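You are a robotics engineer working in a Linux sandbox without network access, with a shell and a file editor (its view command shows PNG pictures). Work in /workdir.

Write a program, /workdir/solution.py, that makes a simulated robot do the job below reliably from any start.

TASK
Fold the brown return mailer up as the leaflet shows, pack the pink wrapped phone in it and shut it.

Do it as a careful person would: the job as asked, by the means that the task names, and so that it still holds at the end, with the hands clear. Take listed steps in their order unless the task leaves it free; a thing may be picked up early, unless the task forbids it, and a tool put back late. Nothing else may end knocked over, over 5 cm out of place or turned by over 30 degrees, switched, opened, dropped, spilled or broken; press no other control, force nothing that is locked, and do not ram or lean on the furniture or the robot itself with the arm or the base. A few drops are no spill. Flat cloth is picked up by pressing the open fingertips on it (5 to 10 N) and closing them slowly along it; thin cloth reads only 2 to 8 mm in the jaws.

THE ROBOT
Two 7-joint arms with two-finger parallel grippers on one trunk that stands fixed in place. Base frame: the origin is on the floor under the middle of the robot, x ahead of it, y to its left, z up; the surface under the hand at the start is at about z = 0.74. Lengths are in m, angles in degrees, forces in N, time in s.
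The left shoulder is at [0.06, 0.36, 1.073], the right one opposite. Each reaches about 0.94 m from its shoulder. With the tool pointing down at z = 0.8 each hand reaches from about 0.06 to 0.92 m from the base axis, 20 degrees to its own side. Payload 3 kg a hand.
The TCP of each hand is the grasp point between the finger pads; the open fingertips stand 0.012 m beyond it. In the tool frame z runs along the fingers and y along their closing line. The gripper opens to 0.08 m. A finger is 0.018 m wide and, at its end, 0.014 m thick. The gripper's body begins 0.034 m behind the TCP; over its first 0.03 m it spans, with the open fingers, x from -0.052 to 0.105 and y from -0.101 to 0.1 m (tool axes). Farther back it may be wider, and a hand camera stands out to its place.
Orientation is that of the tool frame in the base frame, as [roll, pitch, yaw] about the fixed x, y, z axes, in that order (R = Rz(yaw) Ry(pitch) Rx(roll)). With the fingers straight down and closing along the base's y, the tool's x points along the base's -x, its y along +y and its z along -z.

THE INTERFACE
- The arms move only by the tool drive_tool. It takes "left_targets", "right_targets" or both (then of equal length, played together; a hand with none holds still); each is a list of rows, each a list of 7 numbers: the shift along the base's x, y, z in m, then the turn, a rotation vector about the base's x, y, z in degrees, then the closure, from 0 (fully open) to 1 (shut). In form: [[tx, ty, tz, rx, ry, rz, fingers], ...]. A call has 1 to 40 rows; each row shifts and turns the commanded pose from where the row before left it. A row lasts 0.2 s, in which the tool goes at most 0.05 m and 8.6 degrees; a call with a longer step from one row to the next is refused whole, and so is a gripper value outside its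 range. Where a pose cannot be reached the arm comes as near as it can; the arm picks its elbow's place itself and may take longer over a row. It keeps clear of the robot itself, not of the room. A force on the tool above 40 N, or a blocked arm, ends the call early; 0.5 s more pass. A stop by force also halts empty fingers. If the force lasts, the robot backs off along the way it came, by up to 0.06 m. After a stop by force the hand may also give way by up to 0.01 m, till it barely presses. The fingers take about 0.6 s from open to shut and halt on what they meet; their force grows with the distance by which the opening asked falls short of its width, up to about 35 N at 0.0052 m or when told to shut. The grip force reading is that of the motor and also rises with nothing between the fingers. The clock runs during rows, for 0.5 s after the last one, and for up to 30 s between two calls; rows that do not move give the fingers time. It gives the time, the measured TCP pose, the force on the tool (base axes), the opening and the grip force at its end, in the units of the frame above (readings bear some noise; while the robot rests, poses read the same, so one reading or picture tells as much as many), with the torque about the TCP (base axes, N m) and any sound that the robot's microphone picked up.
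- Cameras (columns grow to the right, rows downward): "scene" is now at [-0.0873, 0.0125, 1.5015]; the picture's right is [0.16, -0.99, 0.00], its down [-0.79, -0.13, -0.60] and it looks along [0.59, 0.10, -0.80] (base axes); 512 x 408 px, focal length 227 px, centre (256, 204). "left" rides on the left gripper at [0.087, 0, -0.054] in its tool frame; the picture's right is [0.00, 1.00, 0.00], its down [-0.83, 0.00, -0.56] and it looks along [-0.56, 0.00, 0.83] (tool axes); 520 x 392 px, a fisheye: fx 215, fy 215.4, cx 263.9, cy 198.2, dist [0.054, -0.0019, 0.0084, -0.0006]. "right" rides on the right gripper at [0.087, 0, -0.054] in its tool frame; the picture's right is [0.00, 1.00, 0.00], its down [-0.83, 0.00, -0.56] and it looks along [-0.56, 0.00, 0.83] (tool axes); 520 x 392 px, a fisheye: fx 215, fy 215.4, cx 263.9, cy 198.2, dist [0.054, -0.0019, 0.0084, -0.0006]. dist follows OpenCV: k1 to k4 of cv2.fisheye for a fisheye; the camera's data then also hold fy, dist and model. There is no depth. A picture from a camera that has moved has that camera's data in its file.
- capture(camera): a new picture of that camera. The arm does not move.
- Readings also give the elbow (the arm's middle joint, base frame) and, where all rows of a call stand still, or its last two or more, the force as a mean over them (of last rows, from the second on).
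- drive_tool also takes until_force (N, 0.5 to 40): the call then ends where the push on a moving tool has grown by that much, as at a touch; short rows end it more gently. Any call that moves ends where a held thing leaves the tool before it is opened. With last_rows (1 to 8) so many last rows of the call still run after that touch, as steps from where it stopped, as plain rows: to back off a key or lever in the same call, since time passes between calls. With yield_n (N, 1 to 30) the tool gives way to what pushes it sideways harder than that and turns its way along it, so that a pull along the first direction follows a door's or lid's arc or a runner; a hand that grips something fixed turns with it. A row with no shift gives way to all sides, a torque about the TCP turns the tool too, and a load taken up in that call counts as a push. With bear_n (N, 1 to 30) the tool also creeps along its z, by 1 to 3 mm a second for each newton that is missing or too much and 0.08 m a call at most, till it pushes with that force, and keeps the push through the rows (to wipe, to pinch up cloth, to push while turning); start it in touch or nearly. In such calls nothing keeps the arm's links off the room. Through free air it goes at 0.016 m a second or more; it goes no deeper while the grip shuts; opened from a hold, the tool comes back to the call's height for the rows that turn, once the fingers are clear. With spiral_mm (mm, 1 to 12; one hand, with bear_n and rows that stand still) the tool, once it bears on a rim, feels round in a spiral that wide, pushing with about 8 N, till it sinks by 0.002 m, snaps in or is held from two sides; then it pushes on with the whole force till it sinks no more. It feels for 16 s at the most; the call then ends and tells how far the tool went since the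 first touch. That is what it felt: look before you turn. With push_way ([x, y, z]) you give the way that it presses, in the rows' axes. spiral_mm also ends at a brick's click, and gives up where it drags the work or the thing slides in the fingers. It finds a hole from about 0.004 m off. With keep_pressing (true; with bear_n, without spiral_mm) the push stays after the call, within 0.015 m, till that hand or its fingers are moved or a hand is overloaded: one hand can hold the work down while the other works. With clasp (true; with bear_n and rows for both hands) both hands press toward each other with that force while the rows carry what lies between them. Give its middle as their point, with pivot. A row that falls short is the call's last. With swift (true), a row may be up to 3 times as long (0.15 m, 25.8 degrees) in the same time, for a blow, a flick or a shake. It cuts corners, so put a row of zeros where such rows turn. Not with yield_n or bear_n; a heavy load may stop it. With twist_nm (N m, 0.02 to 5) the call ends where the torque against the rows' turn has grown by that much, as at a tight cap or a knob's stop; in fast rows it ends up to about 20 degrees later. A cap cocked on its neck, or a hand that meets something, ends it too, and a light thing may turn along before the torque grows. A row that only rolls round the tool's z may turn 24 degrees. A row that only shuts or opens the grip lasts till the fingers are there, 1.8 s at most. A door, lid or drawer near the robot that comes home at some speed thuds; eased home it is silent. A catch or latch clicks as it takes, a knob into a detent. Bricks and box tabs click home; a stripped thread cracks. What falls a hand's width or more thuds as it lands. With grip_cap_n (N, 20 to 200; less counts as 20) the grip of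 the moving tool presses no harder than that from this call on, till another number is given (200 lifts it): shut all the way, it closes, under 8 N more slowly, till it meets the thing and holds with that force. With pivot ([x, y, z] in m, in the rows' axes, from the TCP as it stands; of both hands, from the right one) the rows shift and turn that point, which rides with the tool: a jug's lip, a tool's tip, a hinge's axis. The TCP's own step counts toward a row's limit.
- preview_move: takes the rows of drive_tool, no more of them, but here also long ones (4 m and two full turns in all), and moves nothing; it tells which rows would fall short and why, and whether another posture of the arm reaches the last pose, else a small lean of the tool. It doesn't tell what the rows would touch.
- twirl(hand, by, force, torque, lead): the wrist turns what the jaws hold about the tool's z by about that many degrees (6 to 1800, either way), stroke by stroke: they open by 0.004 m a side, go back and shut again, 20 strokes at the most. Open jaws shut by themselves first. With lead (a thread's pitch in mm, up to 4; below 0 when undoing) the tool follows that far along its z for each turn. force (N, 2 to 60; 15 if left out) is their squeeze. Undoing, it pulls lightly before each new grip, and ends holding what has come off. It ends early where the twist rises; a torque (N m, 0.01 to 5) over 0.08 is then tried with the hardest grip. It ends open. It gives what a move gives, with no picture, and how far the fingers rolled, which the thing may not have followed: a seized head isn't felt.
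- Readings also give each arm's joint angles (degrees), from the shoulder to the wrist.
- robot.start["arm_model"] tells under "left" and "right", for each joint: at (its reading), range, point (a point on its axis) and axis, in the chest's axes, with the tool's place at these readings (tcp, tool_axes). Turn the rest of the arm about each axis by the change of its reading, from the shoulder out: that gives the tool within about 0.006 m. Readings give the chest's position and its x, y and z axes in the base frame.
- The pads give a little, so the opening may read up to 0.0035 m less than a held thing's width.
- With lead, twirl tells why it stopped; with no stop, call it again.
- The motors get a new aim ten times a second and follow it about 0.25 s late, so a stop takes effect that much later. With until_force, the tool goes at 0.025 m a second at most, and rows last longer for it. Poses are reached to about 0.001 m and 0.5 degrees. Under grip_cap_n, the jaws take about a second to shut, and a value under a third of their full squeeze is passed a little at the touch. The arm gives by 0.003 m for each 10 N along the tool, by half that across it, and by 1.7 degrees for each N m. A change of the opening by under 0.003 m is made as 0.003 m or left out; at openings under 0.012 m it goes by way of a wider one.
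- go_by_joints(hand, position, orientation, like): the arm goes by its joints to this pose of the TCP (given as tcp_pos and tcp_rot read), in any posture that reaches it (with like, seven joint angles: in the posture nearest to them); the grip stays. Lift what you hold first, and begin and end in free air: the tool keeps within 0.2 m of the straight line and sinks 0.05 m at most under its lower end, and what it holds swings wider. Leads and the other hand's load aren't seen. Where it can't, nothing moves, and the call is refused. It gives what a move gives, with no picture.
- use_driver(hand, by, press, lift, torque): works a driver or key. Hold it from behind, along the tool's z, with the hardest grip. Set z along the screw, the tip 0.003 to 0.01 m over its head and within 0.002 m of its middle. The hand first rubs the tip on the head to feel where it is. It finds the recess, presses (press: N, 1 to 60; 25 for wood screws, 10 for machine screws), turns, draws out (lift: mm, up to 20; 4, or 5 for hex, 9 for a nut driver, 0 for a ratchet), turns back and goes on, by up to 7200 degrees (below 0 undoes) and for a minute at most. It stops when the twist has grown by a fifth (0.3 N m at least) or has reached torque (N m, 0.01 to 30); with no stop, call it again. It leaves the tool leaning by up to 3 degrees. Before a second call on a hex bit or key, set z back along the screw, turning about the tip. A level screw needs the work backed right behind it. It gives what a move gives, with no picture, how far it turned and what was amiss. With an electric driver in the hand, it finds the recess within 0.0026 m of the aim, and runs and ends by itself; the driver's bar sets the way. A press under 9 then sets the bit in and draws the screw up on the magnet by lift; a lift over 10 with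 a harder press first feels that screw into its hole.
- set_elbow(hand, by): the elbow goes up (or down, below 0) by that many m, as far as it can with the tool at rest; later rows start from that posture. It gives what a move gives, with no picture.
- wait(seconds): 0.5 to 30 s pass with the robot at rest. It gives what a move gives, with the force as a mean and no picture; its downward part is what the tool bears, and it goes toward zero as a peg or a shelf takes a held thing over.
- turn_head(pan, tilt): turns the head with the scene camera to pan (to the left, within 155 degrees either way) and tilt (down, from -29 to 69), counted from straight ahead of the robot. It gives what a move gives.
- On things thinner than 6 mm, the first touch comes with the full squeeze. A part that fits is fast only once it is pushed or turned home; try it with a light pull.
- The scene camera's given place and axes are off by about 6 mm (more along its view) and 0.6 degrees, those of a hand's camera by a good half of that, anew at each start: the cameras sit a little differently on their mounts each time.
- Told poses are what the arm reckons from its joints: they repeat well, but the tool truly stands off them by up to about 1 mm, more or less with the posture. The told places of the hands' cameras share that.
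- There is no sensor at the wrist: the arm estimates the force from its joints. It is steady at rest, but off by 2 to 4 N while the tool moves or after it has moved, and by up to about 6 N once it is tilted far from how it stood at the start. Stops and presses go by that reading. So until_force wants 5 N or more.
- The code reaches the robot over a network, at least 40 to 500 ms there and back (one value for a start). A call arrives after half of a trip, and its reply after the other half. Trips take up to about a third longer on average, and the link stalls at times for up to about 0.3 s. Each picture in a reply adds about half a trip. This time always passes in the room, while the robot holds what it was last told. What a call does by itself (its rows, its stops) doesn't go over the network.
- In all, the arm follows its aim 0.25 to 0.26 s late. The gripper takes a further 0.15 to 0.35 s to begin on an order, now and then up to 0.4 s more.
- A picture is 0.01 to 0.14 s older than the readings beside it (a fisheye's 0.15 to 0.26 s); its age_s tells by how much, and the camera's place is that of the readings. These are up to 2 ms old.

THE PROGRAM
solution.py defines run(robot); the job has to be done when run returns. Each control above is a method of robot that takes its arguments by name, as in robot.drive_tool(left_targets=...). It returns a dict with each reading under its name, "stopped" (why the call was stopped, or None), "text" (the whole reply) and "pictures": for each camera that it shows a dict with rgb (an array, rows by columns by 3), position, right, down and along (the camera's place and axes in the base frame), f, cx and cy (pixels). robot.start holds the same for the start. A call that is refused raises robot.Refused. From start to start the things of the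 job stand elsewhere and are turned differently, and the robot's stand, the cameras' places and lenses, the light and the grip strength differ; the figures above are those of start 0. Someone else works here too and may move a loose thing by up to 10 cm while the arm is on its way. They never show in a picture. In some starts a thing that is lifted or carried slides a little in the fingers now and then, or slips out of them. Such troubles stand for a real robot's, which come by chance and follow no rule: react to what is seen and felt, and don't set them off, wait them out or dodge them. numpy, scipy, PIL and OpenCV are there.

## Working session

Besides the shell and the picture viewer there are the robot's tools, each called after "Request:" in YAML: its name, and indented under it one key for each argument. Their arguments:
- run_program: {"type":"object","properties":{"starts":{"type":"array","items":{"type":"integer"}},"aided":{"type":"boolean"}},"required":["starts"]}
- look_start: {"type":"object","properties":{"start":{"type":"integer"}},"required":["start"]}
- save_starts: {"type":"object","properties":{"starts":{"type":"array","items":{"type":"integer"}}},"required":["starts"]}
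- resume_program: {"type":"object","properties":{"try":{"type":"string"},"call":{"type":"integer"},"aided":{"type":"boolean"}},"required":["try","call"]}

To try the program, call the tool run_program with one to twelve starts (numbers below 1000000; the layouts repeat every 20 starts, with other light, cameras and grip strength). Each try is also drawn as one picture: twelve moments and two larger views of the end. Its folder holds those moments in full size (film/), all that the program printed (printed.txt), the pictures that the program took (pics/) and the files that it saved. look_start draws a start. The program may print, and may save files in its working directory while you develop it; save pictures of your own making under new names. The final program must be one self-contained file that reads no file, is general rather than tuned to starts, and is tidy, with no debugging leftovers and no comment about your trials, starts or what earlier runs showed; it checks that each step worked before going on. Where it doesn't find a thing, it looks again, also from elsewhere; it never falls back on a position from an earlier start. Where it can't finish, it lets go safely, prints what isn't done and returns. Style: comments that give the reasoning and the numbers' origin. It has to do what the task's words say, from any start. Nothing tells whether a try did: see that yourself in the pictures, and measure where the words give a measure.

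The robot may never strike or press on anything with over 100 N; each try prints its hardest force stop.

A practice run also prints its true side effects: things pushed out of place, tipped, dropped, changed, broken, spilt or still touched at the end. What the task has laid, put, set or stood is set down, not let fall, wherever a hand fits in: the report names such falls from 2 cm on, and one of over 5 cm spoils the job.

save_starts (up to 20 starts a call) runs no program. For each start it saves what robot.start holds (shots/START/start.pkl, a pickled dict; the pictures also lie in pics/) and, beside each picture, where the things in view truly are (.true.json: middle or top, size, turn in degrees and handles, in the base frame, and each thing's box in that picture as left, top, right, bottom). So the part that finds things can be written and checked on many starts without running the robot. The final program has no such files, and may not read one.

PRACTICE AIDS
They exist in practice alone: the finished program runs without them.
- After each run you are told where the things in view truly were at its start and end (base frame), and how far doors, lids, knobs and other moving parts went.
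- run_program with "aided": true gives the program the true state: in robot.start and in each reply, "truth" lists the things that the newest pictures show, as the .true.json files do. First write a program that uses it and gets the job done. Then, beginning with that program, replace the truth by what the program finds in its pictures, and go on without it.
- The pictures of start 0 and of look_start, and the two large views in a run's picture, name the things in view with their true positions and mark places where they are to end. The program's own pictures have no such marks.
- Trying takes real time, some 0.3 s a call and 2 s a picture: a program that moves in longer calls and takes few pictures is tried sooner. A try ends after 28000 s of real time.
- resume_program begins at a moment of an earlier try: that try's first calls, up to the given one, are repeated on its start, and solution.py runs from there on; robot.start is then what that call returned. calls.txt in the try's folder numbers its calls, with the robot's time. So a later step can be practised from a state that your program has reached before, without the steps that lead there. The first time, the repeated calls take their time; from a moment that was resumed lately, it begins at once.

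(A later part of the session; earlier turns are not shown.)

```bash
cd /workdir; cat src/30_sight.py; cat dev/hook.py; cat tmp/lg.py
```

```text
# ---------------------------------------------------------------------------------------------
# Seeing
# ---------------------------------------------------------------------------------------------

# Hues are log ratios of the channels, taken against the table in the same picture. That cancels
# light and colour cast: in log(red / blue) grey lies 0.5 above the table and the card 0.95.
CARD_HUE = 0.95
MOUNT_SPREAD = {"scene": (8.0, 0.7), LEFT: (4.0, 0.45), RIGHT: (4.0, 0.45)}  # mm, degrees
FISHEYE_RIM = 250  # px; beyond it the fisheye's picture is black


class View:
    """A picture with its camera. mounts maps each camera to its error: 3 shifts, then 3 turns."""

    def __init__(self, camera, picture, hands, mounts):
        self.camera, self.picture, self.mounts = camera, picture, mounts
        self.told_place = np.multiply(picture["position"], 1000)
        told = np.column_stack([picture["right"], picture["down"], picture["along"]])
        self.told_axes = Rotation.from_matrix(told).as_matrix()
        self.fisheye = picture.get("model") == "fisheye"
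        self.focal = np.array([picture["f"], picture.get("fy", picture["f"])])
        self.centre = np.array([picture["cx"], picture["cy"]])
        self.shape = picture["rgb"].shape[:2]
        self.hidden = self.hidden_by(hands)
        self.sort_colours()

    def sort_colours(self):
        # The 8 keeps the grain of dark pixels from swinging the ratios.
        rgb = cv2.GaussianBlur(self.picture["rgb"].astype(np.float32), (0, 0), 0.7) + 8
        red, green, blue = np.log(rgb).transpose(2, 0, 1)
        warm, greenish = red - blue, green - (red + blue) / 2
        bluish = (warm < -0.25) & ~self.hidden
        if bluish.sum() < 500:
            raise Snag("the table is not in the picture")
        table = np.median(warm[bluish])
        self.brown = (warm - table) / CARD_HUE
        # The wrapping lacks green by 0.2 to 0.25 against table and card alike.
        self.pink = (greenish - np.median(greenish[bluish]) < -0.12) & (self.brown > 0.5) & (self.brown < 1.15)
        # Nil on card of any brightness, its dark cut edges included, and linear across a blur.
        self.not_card = rgb[..., 2] - rgb[..., 0] * np.float32(np.exp(-table - CARD_HUE))
        self.evidence = np.clip((self.brown - 0.74) * 5, -1, 1) * ~(self.hidden | self.pink)

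    def place(self):
        mount = self.mounts[self.camera]
        turn = Rotation.from_rotvec(mount[3:], degrees=True).as_matrix()
        return self.told_place + self.told_axes @ mount[:3], self.told_axes @ turn

    def distort(self, angle):
        return angle * np.polyval([*self.picture["dist"][::-1], 1], angle ** 2)

    def pixels(self, points):
        origin, axes = self.place()
        local = (points - origin) @ axes
        if self.fisheye:
            radius = np.maximum(np.hypot(local[..., 0], local[..., 1]), 1e-9)
            scale = self.distort(np.minimum(np.arctan2(radius, local[..., 2]), 1.7)) / radius
        else:
            scale = 1 / np.maximum(local[..., 2], 20)
        return local[..., :2] * scale[..., None] * self.focal + self.centre

    def rays(self, pixels):
        flat = (pixels - self.centre) / self.focal
        if self.fisheye:
            radius = np.maximum(np.linalg.norm(flat, axis=-1, keepdims=True), 1e-9)
            angles = np.linspace(0, 1.7, 200)
            angle = np.interp(radius, self.distort(angles), angles)
            local = np.concatenate([flat / radius * np.sin(angle), np.cos(angle)], axis=-1)
        else:
            local = np.concatenate([flat, np.ones_like(flat[..., :1])], axis=-1)
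        return local @ self.place()[1].T

    def hidden_by(self, hands):
        """The pixels that show a hand, or nothing at all; worked out on every fourth."""
        rows, columns = self.shape
        grid = np.stack(np.meshgrid(np.arange(1.5, columns, 4), np.arange(1.5, rows, 4)), axis=-1)
        rays, origin = self.rays(grid), self.place()[0]
        hidden = self.fisheye & (np.linalg.norm(grid - self.centre, axis=-1) > FISHEYE_RIM)
        for hand, pose in hands.items():
            start, along = (origin - pose.p) @ pose.R, rays @ pose.R + 1e-9
            for low, high in hand_blocks(pose.w)[:-1 if hand == self.camera else None]:
                a, b = (low - 2 - start) / along, (high + 2 - start) / along
                enter, leave = np.minimum(a, b).max(-1), np.maximum(a, b).min(-1)
                hidden |= (enter < leave) & (leave > 0)
        hidden = cv2.dilate(hidden.astype(np.uint8), np.ones((3, 3), np.uint8))
        return cv2.resize(hidden, (columns, rows), interpolation=cv2.INTER_NEAREST) > 0

    @staticmethod
    def sample(image, pixels, outside=0.0):
        pixels = pixels.astype(np.float32)
        return cv2.remap(image.astype(np.float32, copy=False), pixels[..., 0], pixels[..., 1],
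                         cv2.INTER_LINEAR, borderValue=outside)

    def silhouette(self, points, normals):
        mask = np.zeros(self.shape, np.uint8)
        for depth in np.linspace(-HALF_CARD, HALF_CARD, 3):
            outlines = np.round(self.pixels(points + depth * normals) * 8).astype(np.int32)
            for outline in np.split(outlines, RIM_STARTS):
                cv2.fillPoly(mask, [outline], 1, shift=3)
        return mask

    def edges(self, points, tangents, normals, reach):
        """Match the silhouette of the model with the card's edges within reach px.

        Returns the samples that should show, their points, the picture's normals there and the
        distances to the edges found (nan where there is none).
        """
        middle = self.pixels(points)
        along = self.pixels(points + tangents) - middle
        length = np.linalg.norm(along, axis=1, keepdims=True)
        across = along[:, ::-1] * (1, -1) / np.maximum(length, 1e-9)
        # Each sample may bound the silhouette to either side, with the face that lies that way.
        index = np.tile(np.flatnonzero(length[:, 0] > 0.08), 2)
        across = across[index] * np.repeat((1, -1), len(index) // 2)[:, None]
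        face = np.sign(((self.pixels(points + normals) - middle)[index] * across).sum(1))
        corner = points[index] + HALF_CARD * face[:, None] * normals[index]
        start = self.pixels(corner)
        probes = start[:, None] + np.array([2.0, 4.0])[:, None] * across[:, None]
        covered = self.silhouette(points, normals) | self.hidden
        shows = self.sample(covered, probes, 1.0).max(1) < 0.5
        shows &= self.sample(self.hidden, (start - 3 * across)[:, None], 1.0)[:, 0] < 0.5
        index, corner, across, start = index[shows], corner[shows], across[shows], start[shows]
        if not len(index):
            return index, corner, across, np.zeros(0)
        offsets = np.arange(-reach - 3, reach + 4)
        line = start[:, None] + offsets[:, None] * across[:, None]
        level, brown = self.sample(self.not_card, line), self.sample(self.brown, line)
        slope = np.gradient(level, axis=1)
        before, here, after = slope[:, 2:-4], slope[:, 3:-3], slope[:, 4:-2]
        inside = np.maximum(brown[:, :-6], brown[:, 1:-5])
        outside = np.minimum(brown[:, 6:], brown[:, 5:-1])
        good = (here >= before) & (here > after) & (here > 1.5) & (inside > 0.66) & (outside < 0.62)
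        good &= inside - outside > 0.3
        merit = good * np.sqrt(np.abs(here)) * np.exp(-(offsets[3:-3] / reach) ** 2)
        best = np.arange(len(index)), merit.argmax(1)
        curve = np.minimum(before[best] - 2 * here[best] + after[best], -1e-6)
        distance = offsets[3:-3][best[1]] + (before[best] - after[best]) / (2 * curve)
        return index, corner, across, np.where(good[best], distance, np.nan)


def overlap(views, state):
    """How well the model's silhouettes cover what is brown, in pixels."""
    points, _, normals = rim(state)
    return sum(float((view.silhouette(points, normals) * view.evidence).sum()) for view in views)


def square(half, spacing):
    """Level shifts on a square grid about zero."""
    line = np.arange(-half, half + 1e-6, spacing)
    return np.array([vec(x, y) for x in line for y in line])


def search(views, state, shifts, turns):
    """The state, shifted and turned so that most of its surface falls on brown."""
    points = rim(state)[0]
    middles = np.array([part.mean(0) for part in np.split(points, RIM_STARTS)])[RIM_OWNER]
    origin = vec(state["x"], state["y"])
    surface = (0.85 * points + 0.15 * middles)[::8] - origin
    scores = np.zeros((len(turns), len(shifts)))
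    for row, turn in zip(scores, turns):
        places = surface @ spin(Z, turn).T + origin + shifts[:, None]
        for view in views:
            row += view.sample(view.evidence, view.pixels(places)).mean(1)
    # Among equals, the smallest change.
    scores -= 1e-5 * (np.abs(turns)[:, None] + np.linalg.norm(shifts, axis=1))
    turn, shift = np.unravel_index(scores.argmax(), scores.shape)
    return dict(state, x=state["x"] + shifts[shift, 0], y=state["y"] + shifts[shift, 1],
                yaw=wrap(state["yaw"] + turns[turn]))


def scan(views, state, creases):
    """Try each crease at all its angles. One that the silhouettes can't tell stays as expected."""
    expected, state = state, dict(state)
    for crease in list(creases) * 2:
        angles = np.r_[state[crease], np.arange(-72 if crease == "lid" else -24, 115, 6.0)]
        scores = [overlap(views, dict(state, **{crease: angle})) for angle in angles]
        state[crease] = angles[np.argmax(scores - 1.5 * np.abs(angles - expected[crease]))]
    return state


def motions(state, keys, index, points):
    """How the given rim points move with one unit of each of the keys of a state."""
    origins, axes = panel_frames(state)
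    per_degree = np.radians(1)
    columns = []
    for key in keys:
        if key in ("x", "y", "z"):
            columns.append(np.broadcast_to(np.eye(3)["xyz".index(key)], points.shape))
        elif key == "yaw":
            columns.append(np.cross(Z, points - vec(state["x"], state["y"])) * per_degree)
        else:
            # The blank rocks about the back wall's crease, as a whole.
            panel = list(PANELS).index("back" if key == "rock" else key)
            carried = True if key == "rock" else MOVES[RIM_OWNER[index], panel - 1][:, None]
            columns.append(np.cross(axes[panel][:, 0], points - origins[panel]) * per_degree * carried)
    return np.stack(columns, axis=-1)


class Fit(NamedTuple):
    state: dict
    doubt: dict  # the standard error left in each key that was free
    found: np.ndarray  # for each panel, how many edge points were found where the model has them
    sought: np.ndarray  # ... and how many should have shown

    def support(self, *names):
        panels = [list(PANELS).index(name) for name in names or PANELS]
        return self.found[panels].sum() / max(self.sought[panels].sum(), 1)


def fit(views, state, spread, reaches=(10, 7, 5, 3, 3), calibrate=False):
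    """Gauss-Newton fit of the model's silhouettes to the card's edges in all views.

    spread gives the keys that may change, each with its prior standard deviation. With calibrate,
    the errors of the cameras' mounts are fitted too, and changed in place.
    """
    keys, state = list(spread), dict(state)
    cameras = sorted({view.camera for view in views}) if calibrate else []
    mounts = views[0].mounts
    prior = np.r_[[spread[key] for key in keys], *[np.repeat(MOUNT_SPREAD[c], 3) for c in cameras]]
    gone = np.r_[np.zeros(len(keys)), *[mounts[c] for c in cameras]]
    for reach in reaches:
        normal, pull = np.diag(prior ** -2.0), -gone / prior ** 2
        found, sought = np.zeros((2, len(PANELS)))
        shape = rim(state)
        for view in views:
            index, points, across, distance = view.edges(*shape, reach)
            sought += np.bincount(RIM_OWNER[index], minlength=len(PANELS))
            found += np.bincount(RIM_OWNER[index], np.abs(distance) < 1.5, len(PANELS))
            seen = ~np.isnan(distance)
            if seen.sum() < 5:
                continue
            index, points, across, distance = index[seen], points[seen], across[seen], distance[seen]
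            here = view.pixels(points)
            gradient = np.column_stack([((view.pixels(points + e) - here) * across).sum(1) for e in (X, Y, Z)])
            jacobian = np.zeros((len(index), len(prior)))
            jacobian[:, :len(keys)] = np.einsum("ni,nik->nk", gradient, motions(state, keys, index, points))
            if calibrate:
                origin, axes = view.place()
                first = len(keys) + 6 * cameras.index(view.camera)
                jacobian[:, first:first + 3] = -gradient @ axes
                jacobian[:, first + 3:first + 6] = np.radians(np.cross(gradient, points - origin) @ axes)
            # Neighbours on an edge err alike, so each counts as if it were good to 1.5 px only.
            weight = 1 / (1 + (distance / (reach / 3)) ** 2) ** 2 / 1.5 ** 2
            normal += jacobian.T @ (jacobian * weight[:, None])
            pull += jacobian.T @ (distance * weight)
        change = np.linalg.solve(normal, pull)
        gone += change
        for key, value in zip(keys, change):
            state[key] += value
        for camera, value in zip(cameras, change[len(keys):].reshape(-1, 6)):
            mounts[camera] += value
    return Fit(state, dict(zip(keys, np.sqrt(np.diag(np.linalg.inv(normal))))), found, sought)


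PHONE_LENGTH, PHONE_WIDTH, PHONE_HEIGHT = 126.0, 56.0, 22.0
SLEEVE_LENGTH = 110.0  # the pink part; the phone's black end stands out of it


class Phone(NamedTuple):
    middle: np.ndarray  # in the base frame, with z = 0
    yaw: float

    def outline(self):
        return block_points(-vec(PHONE_LENGTH, PHONE_WIDTH) / 2, vec(PHONE_LENGTH, PHONE_WIDTH) / 2, 14) \
            @ spin(Z, self.yaw).T + self.middle


def find_phone(views, floor):
    """The phone, if it lies level at that height, from the nearest view that shows all of it."""
    found = []
    for view in views:
        pink = view.pink & ~view.hidden
        count, labels = cv2.connectedComponents(cv2.dilate(pink.astype(np.uint8), np.ones((3, 3), np.uint8)))
        sizes = np.bincount(labels[pink], minlength=count)
        for label in np.flatnonzero(sizes > 60):
            hull = cv2.convexHull(np.argwhere(pink & (labels == label))[:, ::-1].astype(np.int32))
            inside = cv2.fillConvexPoly(np.zeros(view.shape, np.uint8), hull, 1) > 0
            # Red parts have a pink fringe, but are red within.
            if sizes[label] < 0.25 * inside.sum() or (view.brown[inside] > 1.3).mean() > 0.1:
                continue
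            origin, rays = view.place()[0], view.rays(hull[:, 0].astype(float))
            cut_off = view.sample(view.hidden, hull + 2 * square(1, 1)[:, :2], 1.0).any()
            if cut_off or rays[:, 2].max() > -0.2:
                continue
            # A block's plan is where its silhouette, cast on its top and on its bottom, overlaps.
            top, bottom = ((origin + rays * (floor + z - origin[2]) / rays[:, 2:])[:, :2].astype(np.float32)
                           for z in (PHONE_HEIGHT - 3, 5))
            area, plan = cv2.intersectConvexConvex(top, bottom)
            if area < 100:
                continue
            middle, size, yaw = cv2.minAreaRect(plan)
            if abs(max(size) - SLEEVE_LENGTH) > 12 or abs(min(size) - PHONE_WIDTH) > 12:
                continue
            yaw += 90 * (size[0] < size[1])
            along = spin(Z, yaw) @ X
            ends = vec(*middle, floor + 17) + np.outer((1, -1), along) * (SLEEVE_LENGTH / 2 + 9)
            light = view.sample(view.picture["rgb"].max(axis=2), view.pixels(ends)[None], 255)[0]
            middle = vec(*middle) + along * np.sign(light[1] - light[0]) * (PHONE_LENGTH - SLEEVE_LENGTH) / 2
            found.append((np.linalg.norm(middle + Z * floor - origin), Phone(middle, yaw)))
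    return min(found, key=lambda entry: entry[0])[1] if found else None


# ---- development hooks (not part of the solution) ----
import json
np.set_printoptions(precision=1,suppress=True,linewidth=200)
SHORT={'left ':'L','right ':'R','front ':'f','back ':'b','outer wall':'out','inner wall':'inn','wall top':'top','lid wing':'wing','tuck flap':'tuck'}
def short(n):
    n=n.replace('brown return mailer ','')
    for k,v in SHORT.items(): n=n.replace(k,v)
    return n
def fi(v,d=0): return ','.join('%.*f'%(d,x) for x in v)
class Spy:
    def __init__(s,r):
        s.r=r; s.start=r.start; s.Refused=r.Refused; s.T={}; s.n=0; s.note(r.start,'start',{})
    def note(s,d,name,kw):
        for t in d.get('truth',[]): s.T[short(t['name'])]=t
        e={k:v for k,v in d.items() if k not in('pictures','text','arm_model')}; e['call']=name; e['n']=s.n; s.n+=1
        if 'camera' in kw: e['camera']=kw['camera']
        e['extra']=[l for l in d.get('text','').split('\n') if l and not l.startswith(('t:','left_','right_','chest','head','stops so far','sound: none'))]
        with open('log.jsonl','a') as f: f.write(json.dumps(e,default=lambda o:np.asarray(o).tolist())+'\n')
    def __getattr__(s,name):
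        def call(**kw):
            d=getattr(s.r,name)(**kw); s.note(d,name,kw); return d
        return call
def jt(a): return 'q '+fi(a.reply['left_joint angles'])+' | '+fi(a.reply['right_joint angles'])
import sys,json,glob,numpy as np
from scipy.spatial.transform import Rotation
run=glob.glob('/workdir/runs/'+sys.argv[1]+'*')[0]; a,b=int(sys.argv[2]),int(sys.argv[3])
SHORT={'left ':'L','right ':'R','front ':'f','back ':'b','outer wall':'out','inner wall':'inn','wall top':'top','lid wing':'wing','tuck flap':'tuck'}
def short(n):
    n=n.replace('brown return mailer ','')
    for k,v in SHORT.items(): n=n.replace(k,v)
    return n
f=lambda v,d=0:','.join('%.*f'%(d,x) for x in v)
shown={}; M=None; prev={}
for l in open(run+'/log.jsonl'):
    e=json.loads(l); ch=[]
    for t in e.get('truth',[]):
        k=short(t['name'])
        if k=='brown return mailer': M=t
        if 'now' in t and abs(t['now']-shown.get(k,0))>1.5 and e['n']>=a: ch.append('%s=%d'%(k,round(t['now']))); shown[k]=t['now']
    if not a<=e['n']<=b or 'left_tcp_pos' not in e or e['call']=='capture': continue
    o=np.array([0,0,740.]); R=np.eye(3)
    if M and '-b' not in sys.argv: o[:2]=np.multiply(M['centre'][:2],1000); R=Rotation.from_euler('z',M['yaw'],degrees=True).as_matrix()
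    s=''
    for h in('left','right'):
        x='%s:%s F%s w%.0f'%(h[0],f(R.T@(np.multiply(e[h+'_tcp_pos'],1000)-o)),f(R.T@e[h+'_ft_force']),1000*e[h+'_gripper_width'])
        if '-q' in sys.argv: x+=' q'+f(e[h+'_joint angles'])
        if x!=prev.get(h): s+=x+' '
        prev[h]=x
    print(e['n'],e['call'][:4],'%.0f'%e['t'],s,*ch,'|',M and f([*np.multiply(M['centre'][:2],1000),M['yaw']]),*[x[:200] for x in e['extra'] if x!='stopped: no' and 'joints allow' not in x])
```

```bash
cd /workdir; cat dev/prim.py | head -120; cat dev/e44.py
```

```text
Z=np.array([0,0,1.])
def Rflap(u,t,cam):
    """closing line along u (outward), tilted by t so that the outer finger is higher; camera toward cam"""
    u=np.asarray(u,float); return toolR(-Z*cosd(t)+u*sind(t),cam)
def G(w): return float(np.clip(1-w/80,0,1))
def onehand(H,u,cam,Lf,top=65,depth=3.5,gap=4,dth=6,push=0.6,slide=0.6):
    """H: point on the hinge line (z=0). returns approach pose and rows"""
    H=np.array([H[0],H[1],0.]); u=np.array([u[0],u[1],0.])
    def pose(A,B):
        d=A-B; t=np.degrees(np.arctan2(d[1],d[0])); w=np.hypot(*d)-14
        e=d/np.hypot(*d); m=A-e*w/2
        R=Rflap(u,t,cam); return (H+u*m[0]+Z*m[1]-R[:,2]*12.4,R,G(w))
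    A0=Lf+gap; B0=A0-93.9; zB=3-depth; zA=zB-1.6
    W=[pose(np.array([A0,zA]),np.array([B0,zB]))]
    n=3
    for i in range(1,n+1): W.append(pose(np.array([A0-(gap+1.5)*i/n,zA]),np.array([B0+(gap+1.5)*i/n,zB])))
    B1=B0+gap+1.5
    for i,a in enumerate(np.arange(dth,top+0.1,dth)):
        k=min(i+1,6)
        W.append(pose(np.array([Lf*cosd(a)-1.5-push*k,zA+Lf*sind(a)+min(a,20)/20*(depth-1)]),np.array([B1+slide*k,zB])))
    # the jaws lag the arm by about a row
    W=[(p,R,W[min(i+1,len(W)-1)][2] if i else g) for i,(p,R,g) in enumerate(W)]
    return W
def pose_now(b):
    m=b.truth()['brown return mailer']; return b.B.T@(np.array(m['centre'])*1000-b.o),m['yaw']-b.yaw
def padpose(H,u,cam,U,z,t=-3,w=80):
    """outer finger's toe at distance U outside the hinge point H, height z"""
    u=np.array([u[0],u[1],0.]); R=Rflap(u,t,cam); e=u*cosd(t)+Z*sind(t)
    return (np.array([H[0],H[1],0.])+u*U+Z*z-e*w/2-R[:,2]*12.4,R,G(w))
def strut(H,u,cam,Lf,pre,top,z0=0.4,dth=6,gap=5,dwell=2):
    W=[padpose(H,u,cam,Lf+gap,z0)]
    W+=[padpose(H,u,cam,Lf+gap-(gap+pre)*k/3,z0) for k in (1,2,3)]+[padpose(H,u,cam,Lf-pre,z0)]*dwell
    for a in np.arange(dth,top+.1,dth):
        r=Lf-pre*np.interp(a,[0,20,60],[1,1,0.3]); W.append(padpose(H,u,cam,r*cosd(a),z0+r*sind(a)))
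    return W
def brief(b): return {k:round(v) for k,v in angs(b).items() if abs(v)>1.5}
def strutB(H,u,cam,Lf,pre,top,depth=2.5,dth=6,gap=5,dwell=2):
    """outer pad lifts the edge while the inner finger's heel rides on the parent panel"""
    def P(U,z): return padpose(H,u,cam,U,z,np.degrees(np.arcsin((z-3+depth)/94)))
    z0=-depth+0.6
    W=[P(Lf+gap,z0)]+[P(Lf+gap-(gap+pre)*k/3,z0) for k in (1,2,3)]+[P(Lf-pre,z0)]*dwell
    for a in np.arange(dth,top+.1,dth):
        r=Lf-pre*np.interp(a,[0,20,60],[1,1.1,0.4]); W.append(P(r*cosd(a),z0+(Lf-pre*np.interp(a,[0,20,60],[0,0,.4]))*sind(a)))
    return W
def holdpose(P,d,tilt=15,w=56,depth=9):
    """two fingertips pressed on the card at P; the hand leans toward d (camera side)"""
    d=np.array([d[0],d[1],0.]); R=toolR(-Z*cosd(tilt)-d*sind(tilt),d)
    return (at([P[0],P[1],3-depth],R,[9,0,12.4]),R,G(w))
up=lambda w,h=90:(w[0]+[0,0,h],w[1],w[2])
def off(w,v): return (w[0]+np.asarray(v,float),w[1],w[2])
def side(H,u,U,z,t=0,w=56,cam=1):
    """fingers side by side along the hinge; their inner lower corner at U outside the hinge, height z; hand leans outward by t"""
    u=np.array([u[0],u[1],0.]); R=toolR(-Z*cosd(t)-u*sind(t),cam*u)
    return (np.array([H[0],H[1],0.])+u*U+Z*z-R@[-9*cam,0,12.4],R,G(w))
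def prise(H,u,Lf,Fr,Fn,top,dth=6,w=56,cam=1,z0=-0.3,ch=0.7,gap=5,dwell=2):
    W=[side(H,u,Lf+gap,z0,-2,w,cam)]
    W+=[side(H,u,Lf+gap-(gap+ch*Fr)*k/3,z0,-2,w,cam) for k in (1,2,3)]; W+=W[-1:]*dwell
    for a in np.arange(dth,top+.1,dth):
        fn=Fn*np.interp(a,[0,11,60],[0,1,1.3]); fu=-Fr*cosd(a)-fn*sind(a); fz=-Fr*sind(a)+fn*cosd(a)
        W.append(side(H,u,Lf*cosd(a)+ch*fu,1+Lf*sind(a)+0.33*fz,-2,w,cam))
    return W
def ready(b):
    if type(b.r).__name__=="Fake": return
    Y=np.array([0,1.,0])
    for h,s in ((L,1),(Rr,-1)):
        R=toolR(-Z*cosd(20)+s*Y*sind(20),s*Y); R=toolR(-Z*cosd(20)-s*Y*sind(-20)*-1,s*Y) if 0 else toolR(-Z*cosd(20)+s*Y*sind(20),s*Y)
        b.last=b.r.go_by_joints(hand=h,position=[0.46,0.15*s,0.92],orientation=[float(x) for x in Rot.from_matrix(R).as_euler('xyz',degrees=True)],like=[10,10,20,140,-30,48,-38])
        q=b.last[h+'_joint angles']
        b.last=b.r.set_elbow(hand=h,by=-0.05); print(h,np.round(q),b.last[h+'_elbow'])
        b.p[h]=np.array(b.last[h+'_tcp_pos'])*1000; b.R[h]=R
def jt(b): print('   q',np.round(b.last['left_joint angles']),np.round(b.last['right_joint angles']))
def sweep(H,u,Lf,ths,ts,ss,w=56,cam=1):
    """finger sides fold a flap: its edge lies on their face s above the corner, then the corner rides on the flap"""
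    W=[]
    for a,t,s in zip(ths,ts,ss):
        e=np.array([cosd(a),sind(a)]); o=np.array([1.5*sind(a),1.5-1.5*cosd(a)])
        C=o+Lf*e-s*np.array([sind(t),cosd(t)]) if a+t<90 else o+(Lf-s)*e
        W.append(side(H,u,C[0],C[1],t,w,cam))
    return W
def way(b,v): return [float(x) for x in b.B@np.asarray(v,float)]
def carry(b,c,yaw,N=6):
    """both hands, clasping, take the box frame's origin to c and turn it to yaw"""
    d=np.array([c[0],c[1],740.3])-b.o; da=(yaw-b.yaw+180)%360-180
    n=int(max(np.linalg.norm(d)/15,abs(da)/4,1))+1
    rows=[[0,0,0,0,0,0,b.g[L]]]*3+[[*map(float,d/n/1000),0,0,float(da/n),b.g[L]]]*n
    pv=(b.o-np.array(b.last['right_tcp_pos'])*1000)/1000; pv[2]=0
    b.last=b.r.drive_tool(left_targets=rows,right_targets=rows,clasp=True,bear_n=N,pivot=[float(x) for x in pv])
    print(b.last['stopped'],[l for l in b.last['text'].split('\n') if not l.startswith(('t:','left_','right_','chest','head'))])
    b.sync(L,Rr)
    for h in (L,Rr): b.R[h]=Rz(da)@b.R[h]
    b.setbox(c,yaw)
def edgelift(H,u,cam,Lf,angles,pre=3.0,tmax=25):
    """pad on the edge, rolling outward into a ramp as the edge rises"""
    W=[]
    for a in angles:
        h=Lf*sind(a); t=-float(np.clip(4+1.3*h,4,tmax)); r=Lf-pre
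        W.append(padpose(H,u,cam,r*cosd(a),-0.2+h*0.985+1.0,t,56))
    return W
def hold(P,d,tilt=12,w=64,depth=8.5,z0=22):
    Hp=holdpose(P,d,tilt,w,depth); p=Hp[0]
    return [(p+[0,0,depth+z0],Hp[1],Hp[2]),(p+[0,0,depth+4],None,None,8),(p,None,None,2.5)]
Yv=np.array([0,1.,0]); Xv=np.array([1.,0,0])
def lift(b,h,d=50,side=(0,0,0)):
    p=b.cur(h)[0]; return [(p+Z*13,None,None,5),(p+Z*d+side,)]
def s1(b):
    H,u,cam,Lf=[25,51.5],-Yv,[-1,0,0],146.9
    A=hold([22,82],[0,1],22); P0=padpose(H,u,cam,Lf+6,0.8,-4,46)
    b.go(right=[up(P0)],left=[up(A[0],60)]); b.cap('right'); b.setbox(); b.sync(L,Rr)
    b.go(right=dn(*P0[0]),left=A); b.rep('down')
    P=lambda a,pre:padpose(H,u,cam,(Lf-pre)*cosd(a),0.8+(Lf-pre)*sind(a),-4,46)
    b.go(right=[(P(0,0)[0],None,None,3),(P(0,4.3)[0],None,None,1.5)]+[P(a,4.3) for a in (0,1,3,6,10,14,18,22,26,30,34,38,42)]+[P(37,2),P(31,0),P(25,-2),P(20,-12)]); b.rep('rel')
def s2(b,log=True):
    F=[-22,-50.4]; u=-Yv
    T=lambda a:np.interp(a,[22,60,100,140,172],[26,35,35,28,6])
    S=lambda ths:sweep(F,u,44,ths,[T(a) for a in ths],[np.interp(a,[22,45,130,172],[7,6,11,11]) for a in ths],w=70,cam=1)
    r0=S([20])[0]
    b.go(right=[off(r0,u*25+Z*25),off(r0,u*25),(r0[0],None,None,8)]); b.rep('ramp')
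    A2=hold([22,16],[0,1],20,depth=9.5,z0=20)
    b.go(left=lift(b,L,40)+A2); b.rep('press')
    b.go(right=S(list(range(26,141,6)))); b.rep('s140')
def run(robot):
    b=Bot(robot); b.cap('left'); b.setbox(); b.rep('start')
    Bk=[-30,51.5]; u=Yv
    def S(ths,rs=None):
        return sweep(Bk,u,183,ths,[np.interp(a,[10,30,90,135,160],[26,45,48,24,15]) for a in ths],[183-r for r in rs] if rs else [np.interp(a,[10,45,85,135,160],[9,9,14,90,95]) for a in ths],w=70,cam=1)
    b.go(left=S([128,131,134,136,137,138],[96,84,72,60,48,36]),right=lift(b,Rr,60,(-40,0,0))); b.rep('slid')
    press_wall(b,L,Bk,u,150)
    b.go(left=S([148,142,136,130,124,118,112,106,100,94,88,82],[36,38,42,48,56,66,78,92,108,126,146,165])+[off(S([80])[0],u*20+Z*30)]); b.rep('back'); b.cap('scene'); b.rep()
```

```bash
cd /workdir; ls runs | tail -45 | tr '\n' ' '; grep -l "rel" runs/0[67]*/printed.txt | tail; for f in $(grep -l "^rel\| rel" runs/0[67]*/printed.txt | tail -2); do echo $f; head -20 $f | cut -c1-300; done; python3 tmp/lg.py 090 0 100 -q | tail -12 | cut -c1-400
```

```text
050_start17 051_start17 052_start17 053_start17 054_start17 055_start17 056_start17 057_start17 058_start17 059_start17 060_start17 061_start17 062_start17 063_start17 064_start17 065_start17 066_start17 067_start17 068_start17 069_start17 070_start17 071_start17 072_start17 073_start17 074_start17 075_start17 076_start17 077_start17 078_start17 079_start17 080_start17 081_start17 082_start17 083_start17 084_start2 085_start15 085_start16 085_start19 085_start2 086_start15 086_start2 087_start17 088_start17 089_start17 090_start17 runs/061_start17/printed.txt
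runs/067_start17/printed.txt
runs/068_start17/printed.txt
runs/070_start17/printed.txt
runs/072_start17/printed.txt
runs/078_start17/printed.txt
runs/072_start17/printed.txt
   q [  51.   -9.  -50.  158.   31.   31. -116.] [ 24.  10.  13. 137.  -4.  34.  40.]
pinch l:-217,-23,23 F1,-0,-1 w0 r:48,-53,35 F-0,0,-1 w3 Lfear=86 Rbear=89 Rfear=89 Rinn=91 Rout=89 Rtop=87 bwall=88 fwall=89 | -1,-1,3 0 2
tilted l:-217,-23,23 F1,-0,-1 w0 r:47,-27,78 F-0,-1,-1 w3 Lbear=84 | -1,6,26 0 24
under l:-193,-22,23 F-3,-0,1 w0 r:48,-26,78 F2,-1,-1 w3  | 0,7,26 0 24
down l:-192,-22,23 F-0,-2,1 w0 r:48,-52,35 F1,2,1 w3 Linn=4 Lout=10 Ltop=5 | 0,1,3 -1 2
r30 l:-183,-23,42 F-1,0,1 w0 r:48,-52,35 F4,-1,6 w3 Linn=9 Lout=19 Ltop=10 | 0,1,3 0 2
r50 l:-162,-22,67 F-1,-0,-1 w0 r:47,-53,35 F0,1,3 w3 Lout=42 | -1,0,2 0 1
r65 l:-144,-22,80 F-1,-1,1 w0 r:47,-53,35 F1,0,3 w3 Linn=7 Lout=58 Ltop=8 | -1,0,2 0 1
rel l:-209,-22,58 F0,-1,0 w0 r:48,-53,35 F-0,1,1 w3 Linn=1 Lout=26 Ltop=1 | -1,0,2 0 1
   q [  45.   24.  -47.  145.   77.   54. -157.] [ 17.  36.  28. 132.   0.  -1. -53.]
ready l:-229,-0,35 F2,0,1 w44 r:47,-53,35 F0,-2,8 w3  | -1,0,2 0 1
a44 l:-197,-1,60 F-2,0,-0 w44 r:48,-53,35 F1,-1,6 w3 Linn=3 Lout=42 Ltop=3 | -0,-1,2 0 0
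a66 l:-169,-1,85 F-1,-0,0 w44 r:48,-53,35 F-2,1,3 w3 Lbear=86 Linn=6 Lout=60 Ltop=7 | 0,0,2 0 0
a90 l:-131,-1,98 F-0,-0,1 w44 r:48,-53,35 F-1,0,3 w3 Lbear=88 Lfear=88 Lout=84 | 0,0,2 0 0
p30 l:-112,-1,94 F-1,-0,0 w43 r:48,-53,35 F0,-1,4 w3 Linn=12 Lout=90 Ltop=17 | -0,-1,2 0 0
p60 l:-96,-0,81 F-3,-0,-1 w43 r:48,-53,35 F1,-1,5 w3 Ltop=47 | -0,-1,2 0 0
p90 l:-81,-1,61 F1,0,1 w44 r:48,-53,35 F1,0,1 w3 Linn=10 Ltop=79 | 0,0,2 0 0
z38 l:-81,-0,51 F0,-0,1 w44 r:48,-53,35 F0,0,3 w3 Ltop=96 | 0,0,1 0 0
z26 l:-78,-1,40 F-1,-1,2 w36 r:48,-53,35 F-1,-0,3 w3 Linn=25 Ltop=99 | -1,-1,1 0 0
x66 l:-80,-1,31 F1,-1,-1 w29 r:48,-53,35 F0,1,2 w3 Linn=45 | 0,0,1 0 0
runs/078_start17/printed.txt
free l:-164,45,141 F2,-2,3 w40 r:229,-0,229 F-0,1,-0 w60 Linn=87 Lout=89 Ltop=91 Lwing=103 Rout=89 Rtop=87 bwall=91 fwall=89 lid=-12 | -0,-1,1 0 0
   q [ 40.  18.  -2. 112.  14.  58. -60.] [ -3. -20.  28. 154.  19.  43. -80.]
top l:54,75,155 F-1,0,2 w3 r:229,1,229 F1,1,-0 w60  | 1,-0,2 0 0
upright l:55,53,158 F0,-0,2 w3 r:229,1,229 F1,1,-1 w60 lid=-2 | 1,-1,2 0 0
behind l:54,53,158 F-1,0,2 w3 r:118,101,111 F-2,1,-1 w50 tuck=1 | 1,-2,2 0 0
   q [ 45.  16.  -3. 127.   7.  35. -53.] [   3.   27.   11.  131.   92.   62. -156.]
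w20 l:55,52,158 F-1,-1,2 w3 r:120,86,112 F1,4,1 w49 Rwing=12 | 1,-2,2 0 0
w60 l:55,52,158 F-1,-2,2 w3 r:113,68,112 F-1,5,-0 w49 Rwing=55 | 1,-2,2 0 0
w90 l:54,53,158 F0,0,1 w3 r:98,52,112 F2,1,-1 w50 Rwing=90 lid=-4 | 1,-3,2 0 0
w140 l:54,53,158 F-1,1,2 w3 r:78,60,112 F2,0,-2 w50 Rwing=142 | -0,-3,2 0 0
in l:54,53,158 F-1,2,1 w3 r:64,49,112 F-1,1,-1 w16 Rwing=165 | 1,-3,2 0 0
squeezed l:54,53,158 F1,2,2 w3 r:64,50,111 F-2,-1,0 w6 Rwing=172 lid=-1 | 1,2,2 -1 0
free l:54,52,207 F0,-1,-1 w50 r:64,51,111 F-1,2,0 w6  | -1,5,2 -3 0
behind l:24,103,190 F1,2,0 w50 r:64,51,112 F-1,1,0 w6  | -1,5,2 -3 0
t20 l:25,84,190 F-1,6,-1 w49 r:64,49,111 F-0,-4,-0 w6 lid=0 tuck=12 | -1,4,2 -2 0
t60 l:24,65,180 F-1,7,2 w49 r:64,48,111 F-0,-6,0 w6 tuck=49 | -1,3,1 -2 0
t90 l:25,48,163 F2,2,3 w49 r:64,49,111 F-1,-3,0 w6 tuck=84 | -1,4,1 -2 0
t125 l:26,51,145 F0,-1,5 w50 r:64,51,111 F-1,-0,-1 w6 tuck=117 | -1,5,1 -3 0
rel l:25,46,229 F2,2,-2 w50 r:64,51,111 F-1,1,-1 w6 tuck=60 | -1,6,2 -3 0
off l:25,47,229 F2,1,-2 w50 r:165,46,140 F-2,2,-2 w40 Rwing=103 lid=-11 | 6,6,1 -5 0
49 driv 150 l:0,198,220 F0,-1,-1 w78 q-6,-15,8,154,21,43,-104 r:-0,-122,220 F1,-0,-1 w80 q14,5,27,133,12,35,-59  | 460,129,0
50 go_b 151 l:0,198,219 F0,-1,-1 w78 q-6,-15,8,154,21,43,-104  | 460,129,0
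54 driv 156 l:20,79,90 F1,-2,1 w64 q5,12,14,147,52,23,-121 r:24,-79,95 F1,-0,-0 w46 q29,28,14,121,-7,30,47  | 460,129,0
58 driv 159 l:21,79,18 F-6,-1,22 w64 q-0,26,20,141,61,14,-132 r:24,-80,16 F0,0,0 w46 q32,38,11,118,-10,22,49  bwall=1 | 460,129,0
59 driv 163 l:22,76,18 F-5,0,21 w64 q-0,26,20,141,61,14,-132 r:24,-67,66 F-0,-9,-0 w47 q32,33,12,117,-8,29,49  bwall=20 fwall=4 | 460,133,0 right hand out of reach, approached as far as the arm can: row 14 (row 14: the arm would meet the other arm; short by 0.01 m and 0.0 degrees)
60 driv 166 l:24,74,19 F-1,-1,0 w78 q-1,26,20,142,61,14,-132 r:24,-67,66 F1,-0,-1 w46 q32,33,12,117,-8,28,49  bwall=4 fwall=1 | 459,136,1
61 driv 168 l:23,92,212 F0,-0,0 w78 q-1,-8,13,149,37,40,-106  | 459,136,1
62 driv 170 l:23,92,212 F0,-1,1 w78 q-1,-8,13,149,37,40,-106 r:24,-67,66 F1,0,-1 w60 q32,33,12,117,-8,28,49  | 459,136,1
63 driv 172 l:23,92,211 F0,-1,1 w78 q-1,-8,13,149,37,40,-106 r:24,-70,221 F1,-1,-1 w60 q29,16,16,117,-2,46,46  | 459,136,1
64 driv 176 l:4,199,212 F-1,-2,-2 w78 q-8,-14,9,154,22,42,-106 r:-2,-120,221 F-1,1,0 w80 q14,6,28,132,11,35,-57  | 459,136,1
65 driv 177 l:3,199,220 F-2,-2,-2 w78 q-8,-15,9,154,21,43,-106 r:-2,-120,221 F-0,1,0 w80 q14,6,28,132,11,35,-57  | 459,136,1
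66 go_b 178 l:3,199,220 F-2,-2,-1 w78 q-8,-15,9,154,21,43,-106  | 459,136,1
```

```bash
cd /workdir; for r in 061 067 068 070; do echo == $r; grep -n "^down\|^rel\|!!\|^ramp\|^press\|^s140\|  q " runs/${r}_start17/printed.txt | head -14 | cut -c1-260; done; grep -n "!!" dev/lib2.py | head; grep -n "def go" -A42 dev/lib2.py | head -70
```

```text
== 061
16:down l:-47,-54,39 F-3,-1,8 w3 r:194,-21,18 F1,-0,-1 w0 Rinn=3 Rout=7 Rtop=4 | -2,0,2 1 0
20:rel l:-46,-54,39 F-0,-0,12 w3 r:209,-21,57 F-1,0,-1 w0 Rinn=1 Rout=25 Rtop=1 | -1,-1,2 0 0
== 067
10:rel l:-19,0,16 F-1,-5,24 w76 r:140,87,30 F-1,1,-1 w0 Rfear=62 fwall=82 | 0,1,1 0 0
16:rel l:-19,0,16 F-1,-3,24 w76 r:203,1,129 F-2,1,-2 w0 Rbear=62 bwall=84 | 0,1,1 0 0
24:rel l:-139,90,29 F1,-1,4 w0 r:20,1,16 F3,-1,15 w76 Lfear=65 fwall=80 | -1,0,1 0 0
30:rel l:-203,3,129 F2,-2,2 w0 r:20,1,16 F3,-0,14 w76 Lbear=66 bwall=83 | -1,0,1 0 0
45:   !! ['left hand out of reach, approached as far as the arm can: row 4 (row 4: joint 5, 6 at its end (1 is at the shoulder); short by 0.012 m and 6.0 degrees)']
== 068
1:   q [ -84.   21.   76.  152. -112.   15.   95.] [113.  18. -72. 139.  24.  31.  23.]
2:   q [  56.  -17.  -48.  162.   23.   24. -103.] [113.  18. -72. 139.  24.  32.  23.]
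6:down l:-47,-53,37 F1,-0,9 w3 r:195,-22,18 F1,-0,-2 w0 Rinn=3 Rout=8 Rtop=4 | -1,1,2 0 0
10:rel l:-47,-53,37 F-2,-0,8 w3 r:211,-22,58 F-1,0,-1 w0 Rinn=1 Rout=25 Rtop=1 | -1,1,1 0 0
11:   q [  73.   26.  -40.  146.   97.   31. -146.] [  58.   24.  -28.  139.   93.   40. -142.]
14:   q [  73.   26.  -40.  146.   97.   31. -146.] [  0.   3.  32. 133.  -2.  44.  33.]
== 070
1:   q [ -84.   21.   76.  152. -112.   15.   95.] [113.  18. -72. 139.  24.  31.  23.]
2:   q [  52.  -14.  -44.  160.   24.   30. -102.] [113.  18. -72. 139.  24.  32.  23.]
6:down l:-47,-51,36 F1,-0,8 w3 r:191,-21,23 F1,-1,-2 w0 Rinn=4 Rout=11 Rtop=5 | -1,1,2 0 0
10:rel l:-47,-51,36 F-0,-0,8 w3 r:209,-21,58 F-2,2,-1 w0 Rinn=1 Rout=25 Rtop=1 | -1,0,2 0 0
11:   q [  65.   24.  -34.  145.   88.   31. -139.] [  59.   24.  -30.  138.   93.   40. -142.]
14:   q [  65.   24.  -34.  145.   88.   31. -139.] [  3.   3.  29. 133.  -2.  43.  33.]
137:            if extra: print('   !!',extra)
124:    def go(s,left=None,right=None,v=45,w=8,still=0,**kw):
125-        rows={}; st={h:[s.p[h].copy(),s.R[h].copy(),s.g[h]] for h in (L,Rr)}
126-        for h,wps in ((L,left),(Rr,right)):
127-            if wps is not None:
128-                rows[h],(s.p[h],s.R[h],s.g[h])=s.rowsto(h,wps,v,w)
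129-        n=max(map(len,rows.values()))+still
130-        for h in rows: rows[h]+=[[0,0,0,0,0,0,s.g[h]]]*(n-len(rows[h]))
131-        s.check(st,rows,n)
132-        for i in range(0,n,40):
133-            s.last=s.r.drive_tool(**{h+'_targets':rows[h][i:i+40] for h in rows},**kw)
134-            s.log()
135-            extra=[l for l in s.last['text'].split('\n') if l and not l.startswith(('t:','left_','right_','chest','head','left joints','right joints','stops so far','sound: none'))]
136-            extra=[e for e in extra if not e.startswith('stopped')]
137-            if extra: print('   !!',extra)
138-            if s.last['stopped'] or any('out of reach' in e for e in extra):
139-                print('STOPPED',s.last['stopped'])
140-                for h in rows: s.p[h]=np.array(s.last[h+'_tcp_pos'])*1000; s.R[h]=rpy2R(s.last[h+'_tcp_rot'])
141-                if 'left the tool' in (s.last['stopped'] or ''):
142-                    return s.go(left=left and left[-1:],right=right and right[-1:],v=min(v,10),w=w,still=still,**kw)
143-                if not kw.get('until_force'): raise SystemExit
144-                break
145-        return s.last
146-    def check(s,st,rows,n):
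147-        worst=(99,); tab=(99,)
148-        for i in range(n):
149-            for h in rows:
150-                r=rows[h][i]; st[h]=[st[h][0]+np.array(r[:3])*1000,Rot.from_rotvec(r[3:6],degrees=True).as_matrix()@st[h][1],r[6]]
151-            if i%2 and i!=n-1: continue
152-            H={h:(st[h][0]-s.o,st[h][1],80*(1-st[h][2])) for h in st}
153-            if np.linalg.norm(H[L][0]-H[Rr][0])<300: worst=min(worst,(*hand_gap(H[L],H[Rr]),i))
154-            for h in rows: tab=min(tab,(*table_gap(H[h]),h,i))
155-        if worst[0]<0: print('   ## hands %.0f %s %s row %d'%worst)
156-        if tab[0]<-3: print('   ## table %.0f %s %s row %d'%tab)
157-    def log(s):
158-        d={k:v for k,v in s.last.items() if k not in('pictures','text','arm_model')}
159-        with open('log.jsonl','a') as f: f.write(json.dumps(d,default=lambda o:np.asarray(o).tolist())+'\n')
160-    def joints(s,h,p,R,like):
161-        P=(s.o+s.B@np.asarray(p,float))/1000; Rw=s.B@R
162-        s.last=s.r.go_by_joints(hand=h,position=[float(x) for x in P],orientation=[float(x) for x in Rot.from_matrix(Rw).as_euler('xyz',degrees=True)],like=[float(x) for x in like])
163-        s.p[h]=P*1000; s.R[h]=Rw; s.log()
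164-    def sync(s,*hs):
165-        for h in hs: s.p[h]=np.array(s.last[h+'_tcp_pos'])*1000
166-    def mv(s,h,wps,**kw): return s.go(**{h:wps},**kw)
```

```bash
cd /workdir; grep -l "^s140" runs/*/printed.txt; for f in $(grep -l "^s140" runs/*/printed.txt | tail -3); do echo == $f; head -14 $f | cut -c1-260; done; grep -n "s1(b)" dev/e*.py | cut -c1-200
```

```text
runs/050_start17/printed.txt
runs/054_start17/printed.txt
== runs/050_start17/printed.txt
left [ 17.   4.  16. 138. -23.  53. -41.] [0.238, 0.4419, 1.3341]
right [ 20.   3.  12. 138. -22.  53. -41.] [0.2419, -0.4459, 1.33]
down t=15.2 l:[22.5 78.1 17.2] F[-4.1 -0.3 21.2] w64 r:[ 24.5 -79.6  14.8] F[ 0.3  1.  -0.4] w46 {} [ 0.3 -1.   1.7] 0.0 0
rel t=20.2 l:[22.8 79.2 17.3] F[-5.2  5.8 22.2] w64 r:[ 24.8 -75.4  68.5] F[ 0.9  0.5 -0.2] w46 {'bwall': 9, 'fwall': 0, 'Rout': 2, 'Lout': 1} [0.7 1.2 9.7] 0.0 9
ramp t=24.3 l:[22.8 79.2 17.3] F[-4.4  4.2 21.7] w64 r:[ -22.6 -102.7   15.8] F[ 1.   0.3 -1.1] w70 {'bwall': 9, 'fwall': 0, 'Rout': 2, 'Lout': 1} [0.7 1.2 9.7] 0.0 9
press t=27.7 l:[22.2 11.1 16.9] F[-2.8  1.9 24.3] w64 r:[ -22.7 -103.    14.7] F[ 1.7 -2.1 -5.2] w70 {'fwall': 18, 'bwall': 9, 'Rout': 1, 'Lout': 1} [0.4 2.2 0.7] 0.0 0
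s40 t=29.1 l:[22.2 11.1 16.9] F[-2.8  1.4 24.4] w64 r:[-22.4 -96.   28.9] F[-0.4 -3.7 -4.6] w70 {'fwall': 38, 'bwall': 9, 'Rout': 1, 'Lout': 1} [0.4 2.2 0.7] 0.0 0
s60 t=30.4 l:[22.2 11.1 16.9] F[-3.7  3.1 24.7] w64 r:[-21.8 -85.7  37.7] F[-0.7 -3.5 -2.9] w70 {'fwall': 57, 'bwall': 9, 'Rout': 1, 'Lout': 1} [0.4 2.2 0.7] 0.0 0
s80 t=31.9 l:[22.2 11.1 16.9] F[-2.8  1.7 24.3] w64 r:[-22.7 -72.8  41.7] F[ 0.4 -3.7 -1.7] w70 {'fwall': 77, 'bwall': 9, 'Rout': 1, 'Lout': 1} [0.4 2.2 0.7] 0.0 0
s100 t=33.2 l:[22.2 11.1 16.9] F[-2.6  1.7 24.3] w64 r:[-22.2 -60.8  41.9] F[ 0.3 -4.5  0.2] w70 {'fwall': 97, 'bwall': 9, 'Rout': 1, 'Lout': 1} [0.4 2.2 0.7] 0.0 0
s120 t=34.6 l:[22.3 11.1 16.9] F[-2.8  1.7 24.5] w64 r:[-22.1 -49.7  38.5] F[ 1.5 -5.1 -1.2] w70 {'fwall': 116, 'bwall': 9, 'Rout': 1, 'Lout': 1} [0.4 2.2 0.7] 0.0 0
s140 t=36.0 l:[22.3 11.1 16.9] F[-2.1  1.3 23.9] w64 r:[-22.  -39.7  33. ] F[ 0.4 -3.7  4. ] w70 {'fwall': 135, 'bwall': 9, 'Lfear': -1, 'Rfear': -1} [0.4 2.2 0.7] 0.0 0
gone t=37.6 l:[21.5 71.4 68.5] F[-0.1 -0.9  0.4] w64 r:[-21.9 -38.9  33. ] F[ 0.6 -1.3  4.5] w70 {'fwall': 135, 'bwall': 9, 'Lfear': -1, 'Rfear': -1} [0.4 2.2 0.7] 0.0 0
172 t=40.1 l:[22.1 72.  68.6] F[-0.9 -1.   0.2] w64 r:[-22.5 -24.8  31.2] F[-1.1 -3.2 28. ] w70 {'fwall': 146, 'bwall': 9, 'Lfear': -20, 'Lout': 0, 'Rfear': -20} [-0.1 10.4  0.7] 0.0 0
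== runs/054_start17/printed.txt
left [ 17.   4.  16. 138. -23.  53. -41.] [0.238, 0.4419, 1.3341]
right [ 20.   3.  12. 138. -22.  53. -41.] [0.2419, -0.4459, 1.33]
caged t=14.8 l:[  0.2 245.3  18.7] F[-0.6  4.5 -2.3] w58 r:[   0.5 -104.    18.5] F[-0.2 -6.5 -1.5] w58 {} [0.7 1.2 6.7] 0.0 0
there t=17.9 l:[-52.  328.8  18.9] F[-2.2  5.5 -1. ] w58 r:[50.  -5.  18.7] F[ 2.4 -6.8 -2. ] w58 {} [20.1 95.   6.7] 17.0 0
slid t=19.2 l:[ -0.1 251.7  86.6] F[-0.8 -1.3  0.7] w58 r:[   0.5 -111.7   87.4] F[ 0.3  0.1 -0.6] w58 {} [0.  1.  1.7] 0.0 0
down t=25.1 l:[22.  78.2 17.3] F[-3.5  2.1 24.2] w64 r:[ 24.6 -79.6  14.6] F[ 1.1 -0.4 -1.2] w46 {} [0.  0.  1.7] 0.0 0
rel t=30.1 l:[21.9 78.9 17.1] F[-4.   2.9 24.1] w64 r:[ 24.6 -75.9  69.4] F[ 1.   0.7 -1.2] w46 {'bwall': 9, 'lid': 0, 'Rout': 1, 'Lout': 1} [1.  1.  9.7] 0.0 9
ramp t=34.1 l:[22.  78.8 17.1] F[-3.5  1.9 23.6] w64 r:[ -22.3 -102.8   16.6] F[ 1.3 -0.3  0. ] w70 {'bwall': 9, 'lid': 0, 'Rout': 1, 'Lout': 1} [1.  1.  9.7] 0.0 9
press t=37.5 l:[22.2 10.5 16.9] F[-4.8  2.6 25.1] w64 r:[ -22.1 -103.2   14.9] F[ 1.5 -2.8 -5.1] w70 {'fwall': 18, 'bwall': 9, 'Rout': 1, 'lid': 0, 'Lout': 1} [0.  1.  0.7] 0.0 0
s140 t=42.1 l:[22.2 10.5 16.9] F[-4.6  3.1 24.8] w64 r:[-21.3 -39.4  34.4] F[ 0.3 -1.9  3.5] w70 {'fwall': 134, 'bwall': 9, 'lid': 0} [0.  1.  0.7] 0.0 0
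gone t=43.7 l:[22.1 71.1 68.3] F[-1.1 -3.1 -1.3] w64 r:[-21.3 -38.3  34.2] F[ 0.7 -0.7  4.1] w70 {'fwall': 134, 'bwall': 9} [0.  3.  0.7] 0.0 0
150 t=45.5 l:[21.8 71.5 68.2] F[-1.3 -2.3 -2. ] w64 r:[-21.3 -34.   33.4] F[-0.9 -1.3  6.9] w70 {'fwall': 137, 'bwall': 9, 'Lfear': -3, 'Rfear': -3} [0.  6.  0.7] -1.0 0
held t=66.1 l:[21.8 71.4 68.2] F[-1.4 -2.3 -2.1] w64 r:[-21.3 -33.6  33. ] F[-1.  -1.7  6.1] w70 {'fwall': 138, 'bwall': 9, 'Lfear': -5, 'Rfear': -5} [0.  6.  0.7] -1.0 0
back t=69.7 l:[22.1 71.7 67.9] F[-0.5 -0.7 -2.1] w64 r:[-22.  -98.5  81. ] F[ 1.9  1.1 -1.9] w70 {'bwall': 9, 'fwall': 82, 'Lfear': -1, 'Rfear': -1} [ 0.  22.   9.7] 0.0 10
dev/e33.py:4:    s1(b); s2(b); b.setbox(); s3(b)
dev/e35.py:4:    s1(b); s2(b); b.setbox(); s3(b)
```

```bash
cd /workdir; python3 - <<'E'
import json
for r,rg in (('054',None),('090',(57,60))):
    import glob
    f=glob.glob('runs/%s*/log.jsonl'%r)[0]
    for i,l in enumerate(open(f)):
        e=json.loads(l)
        if 'left_tcp_pos' not in e: continue
        if (rg and rg[0]<=e['n']<=rg[1]) or (not rg and 24<e['t']<36):
            print(r,e['t'],*[ (e[h+'_tcp_pos'],e[h+'_tcp_rot'],[round(q) for q in e[h+'_joint angles']],e[h+'_elbow']) for h in('left','right')])
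E
```

```text
Traceback (most recent call last):
  File "<stdin>", line 4, in <module>
IndexError: list index out of range
```

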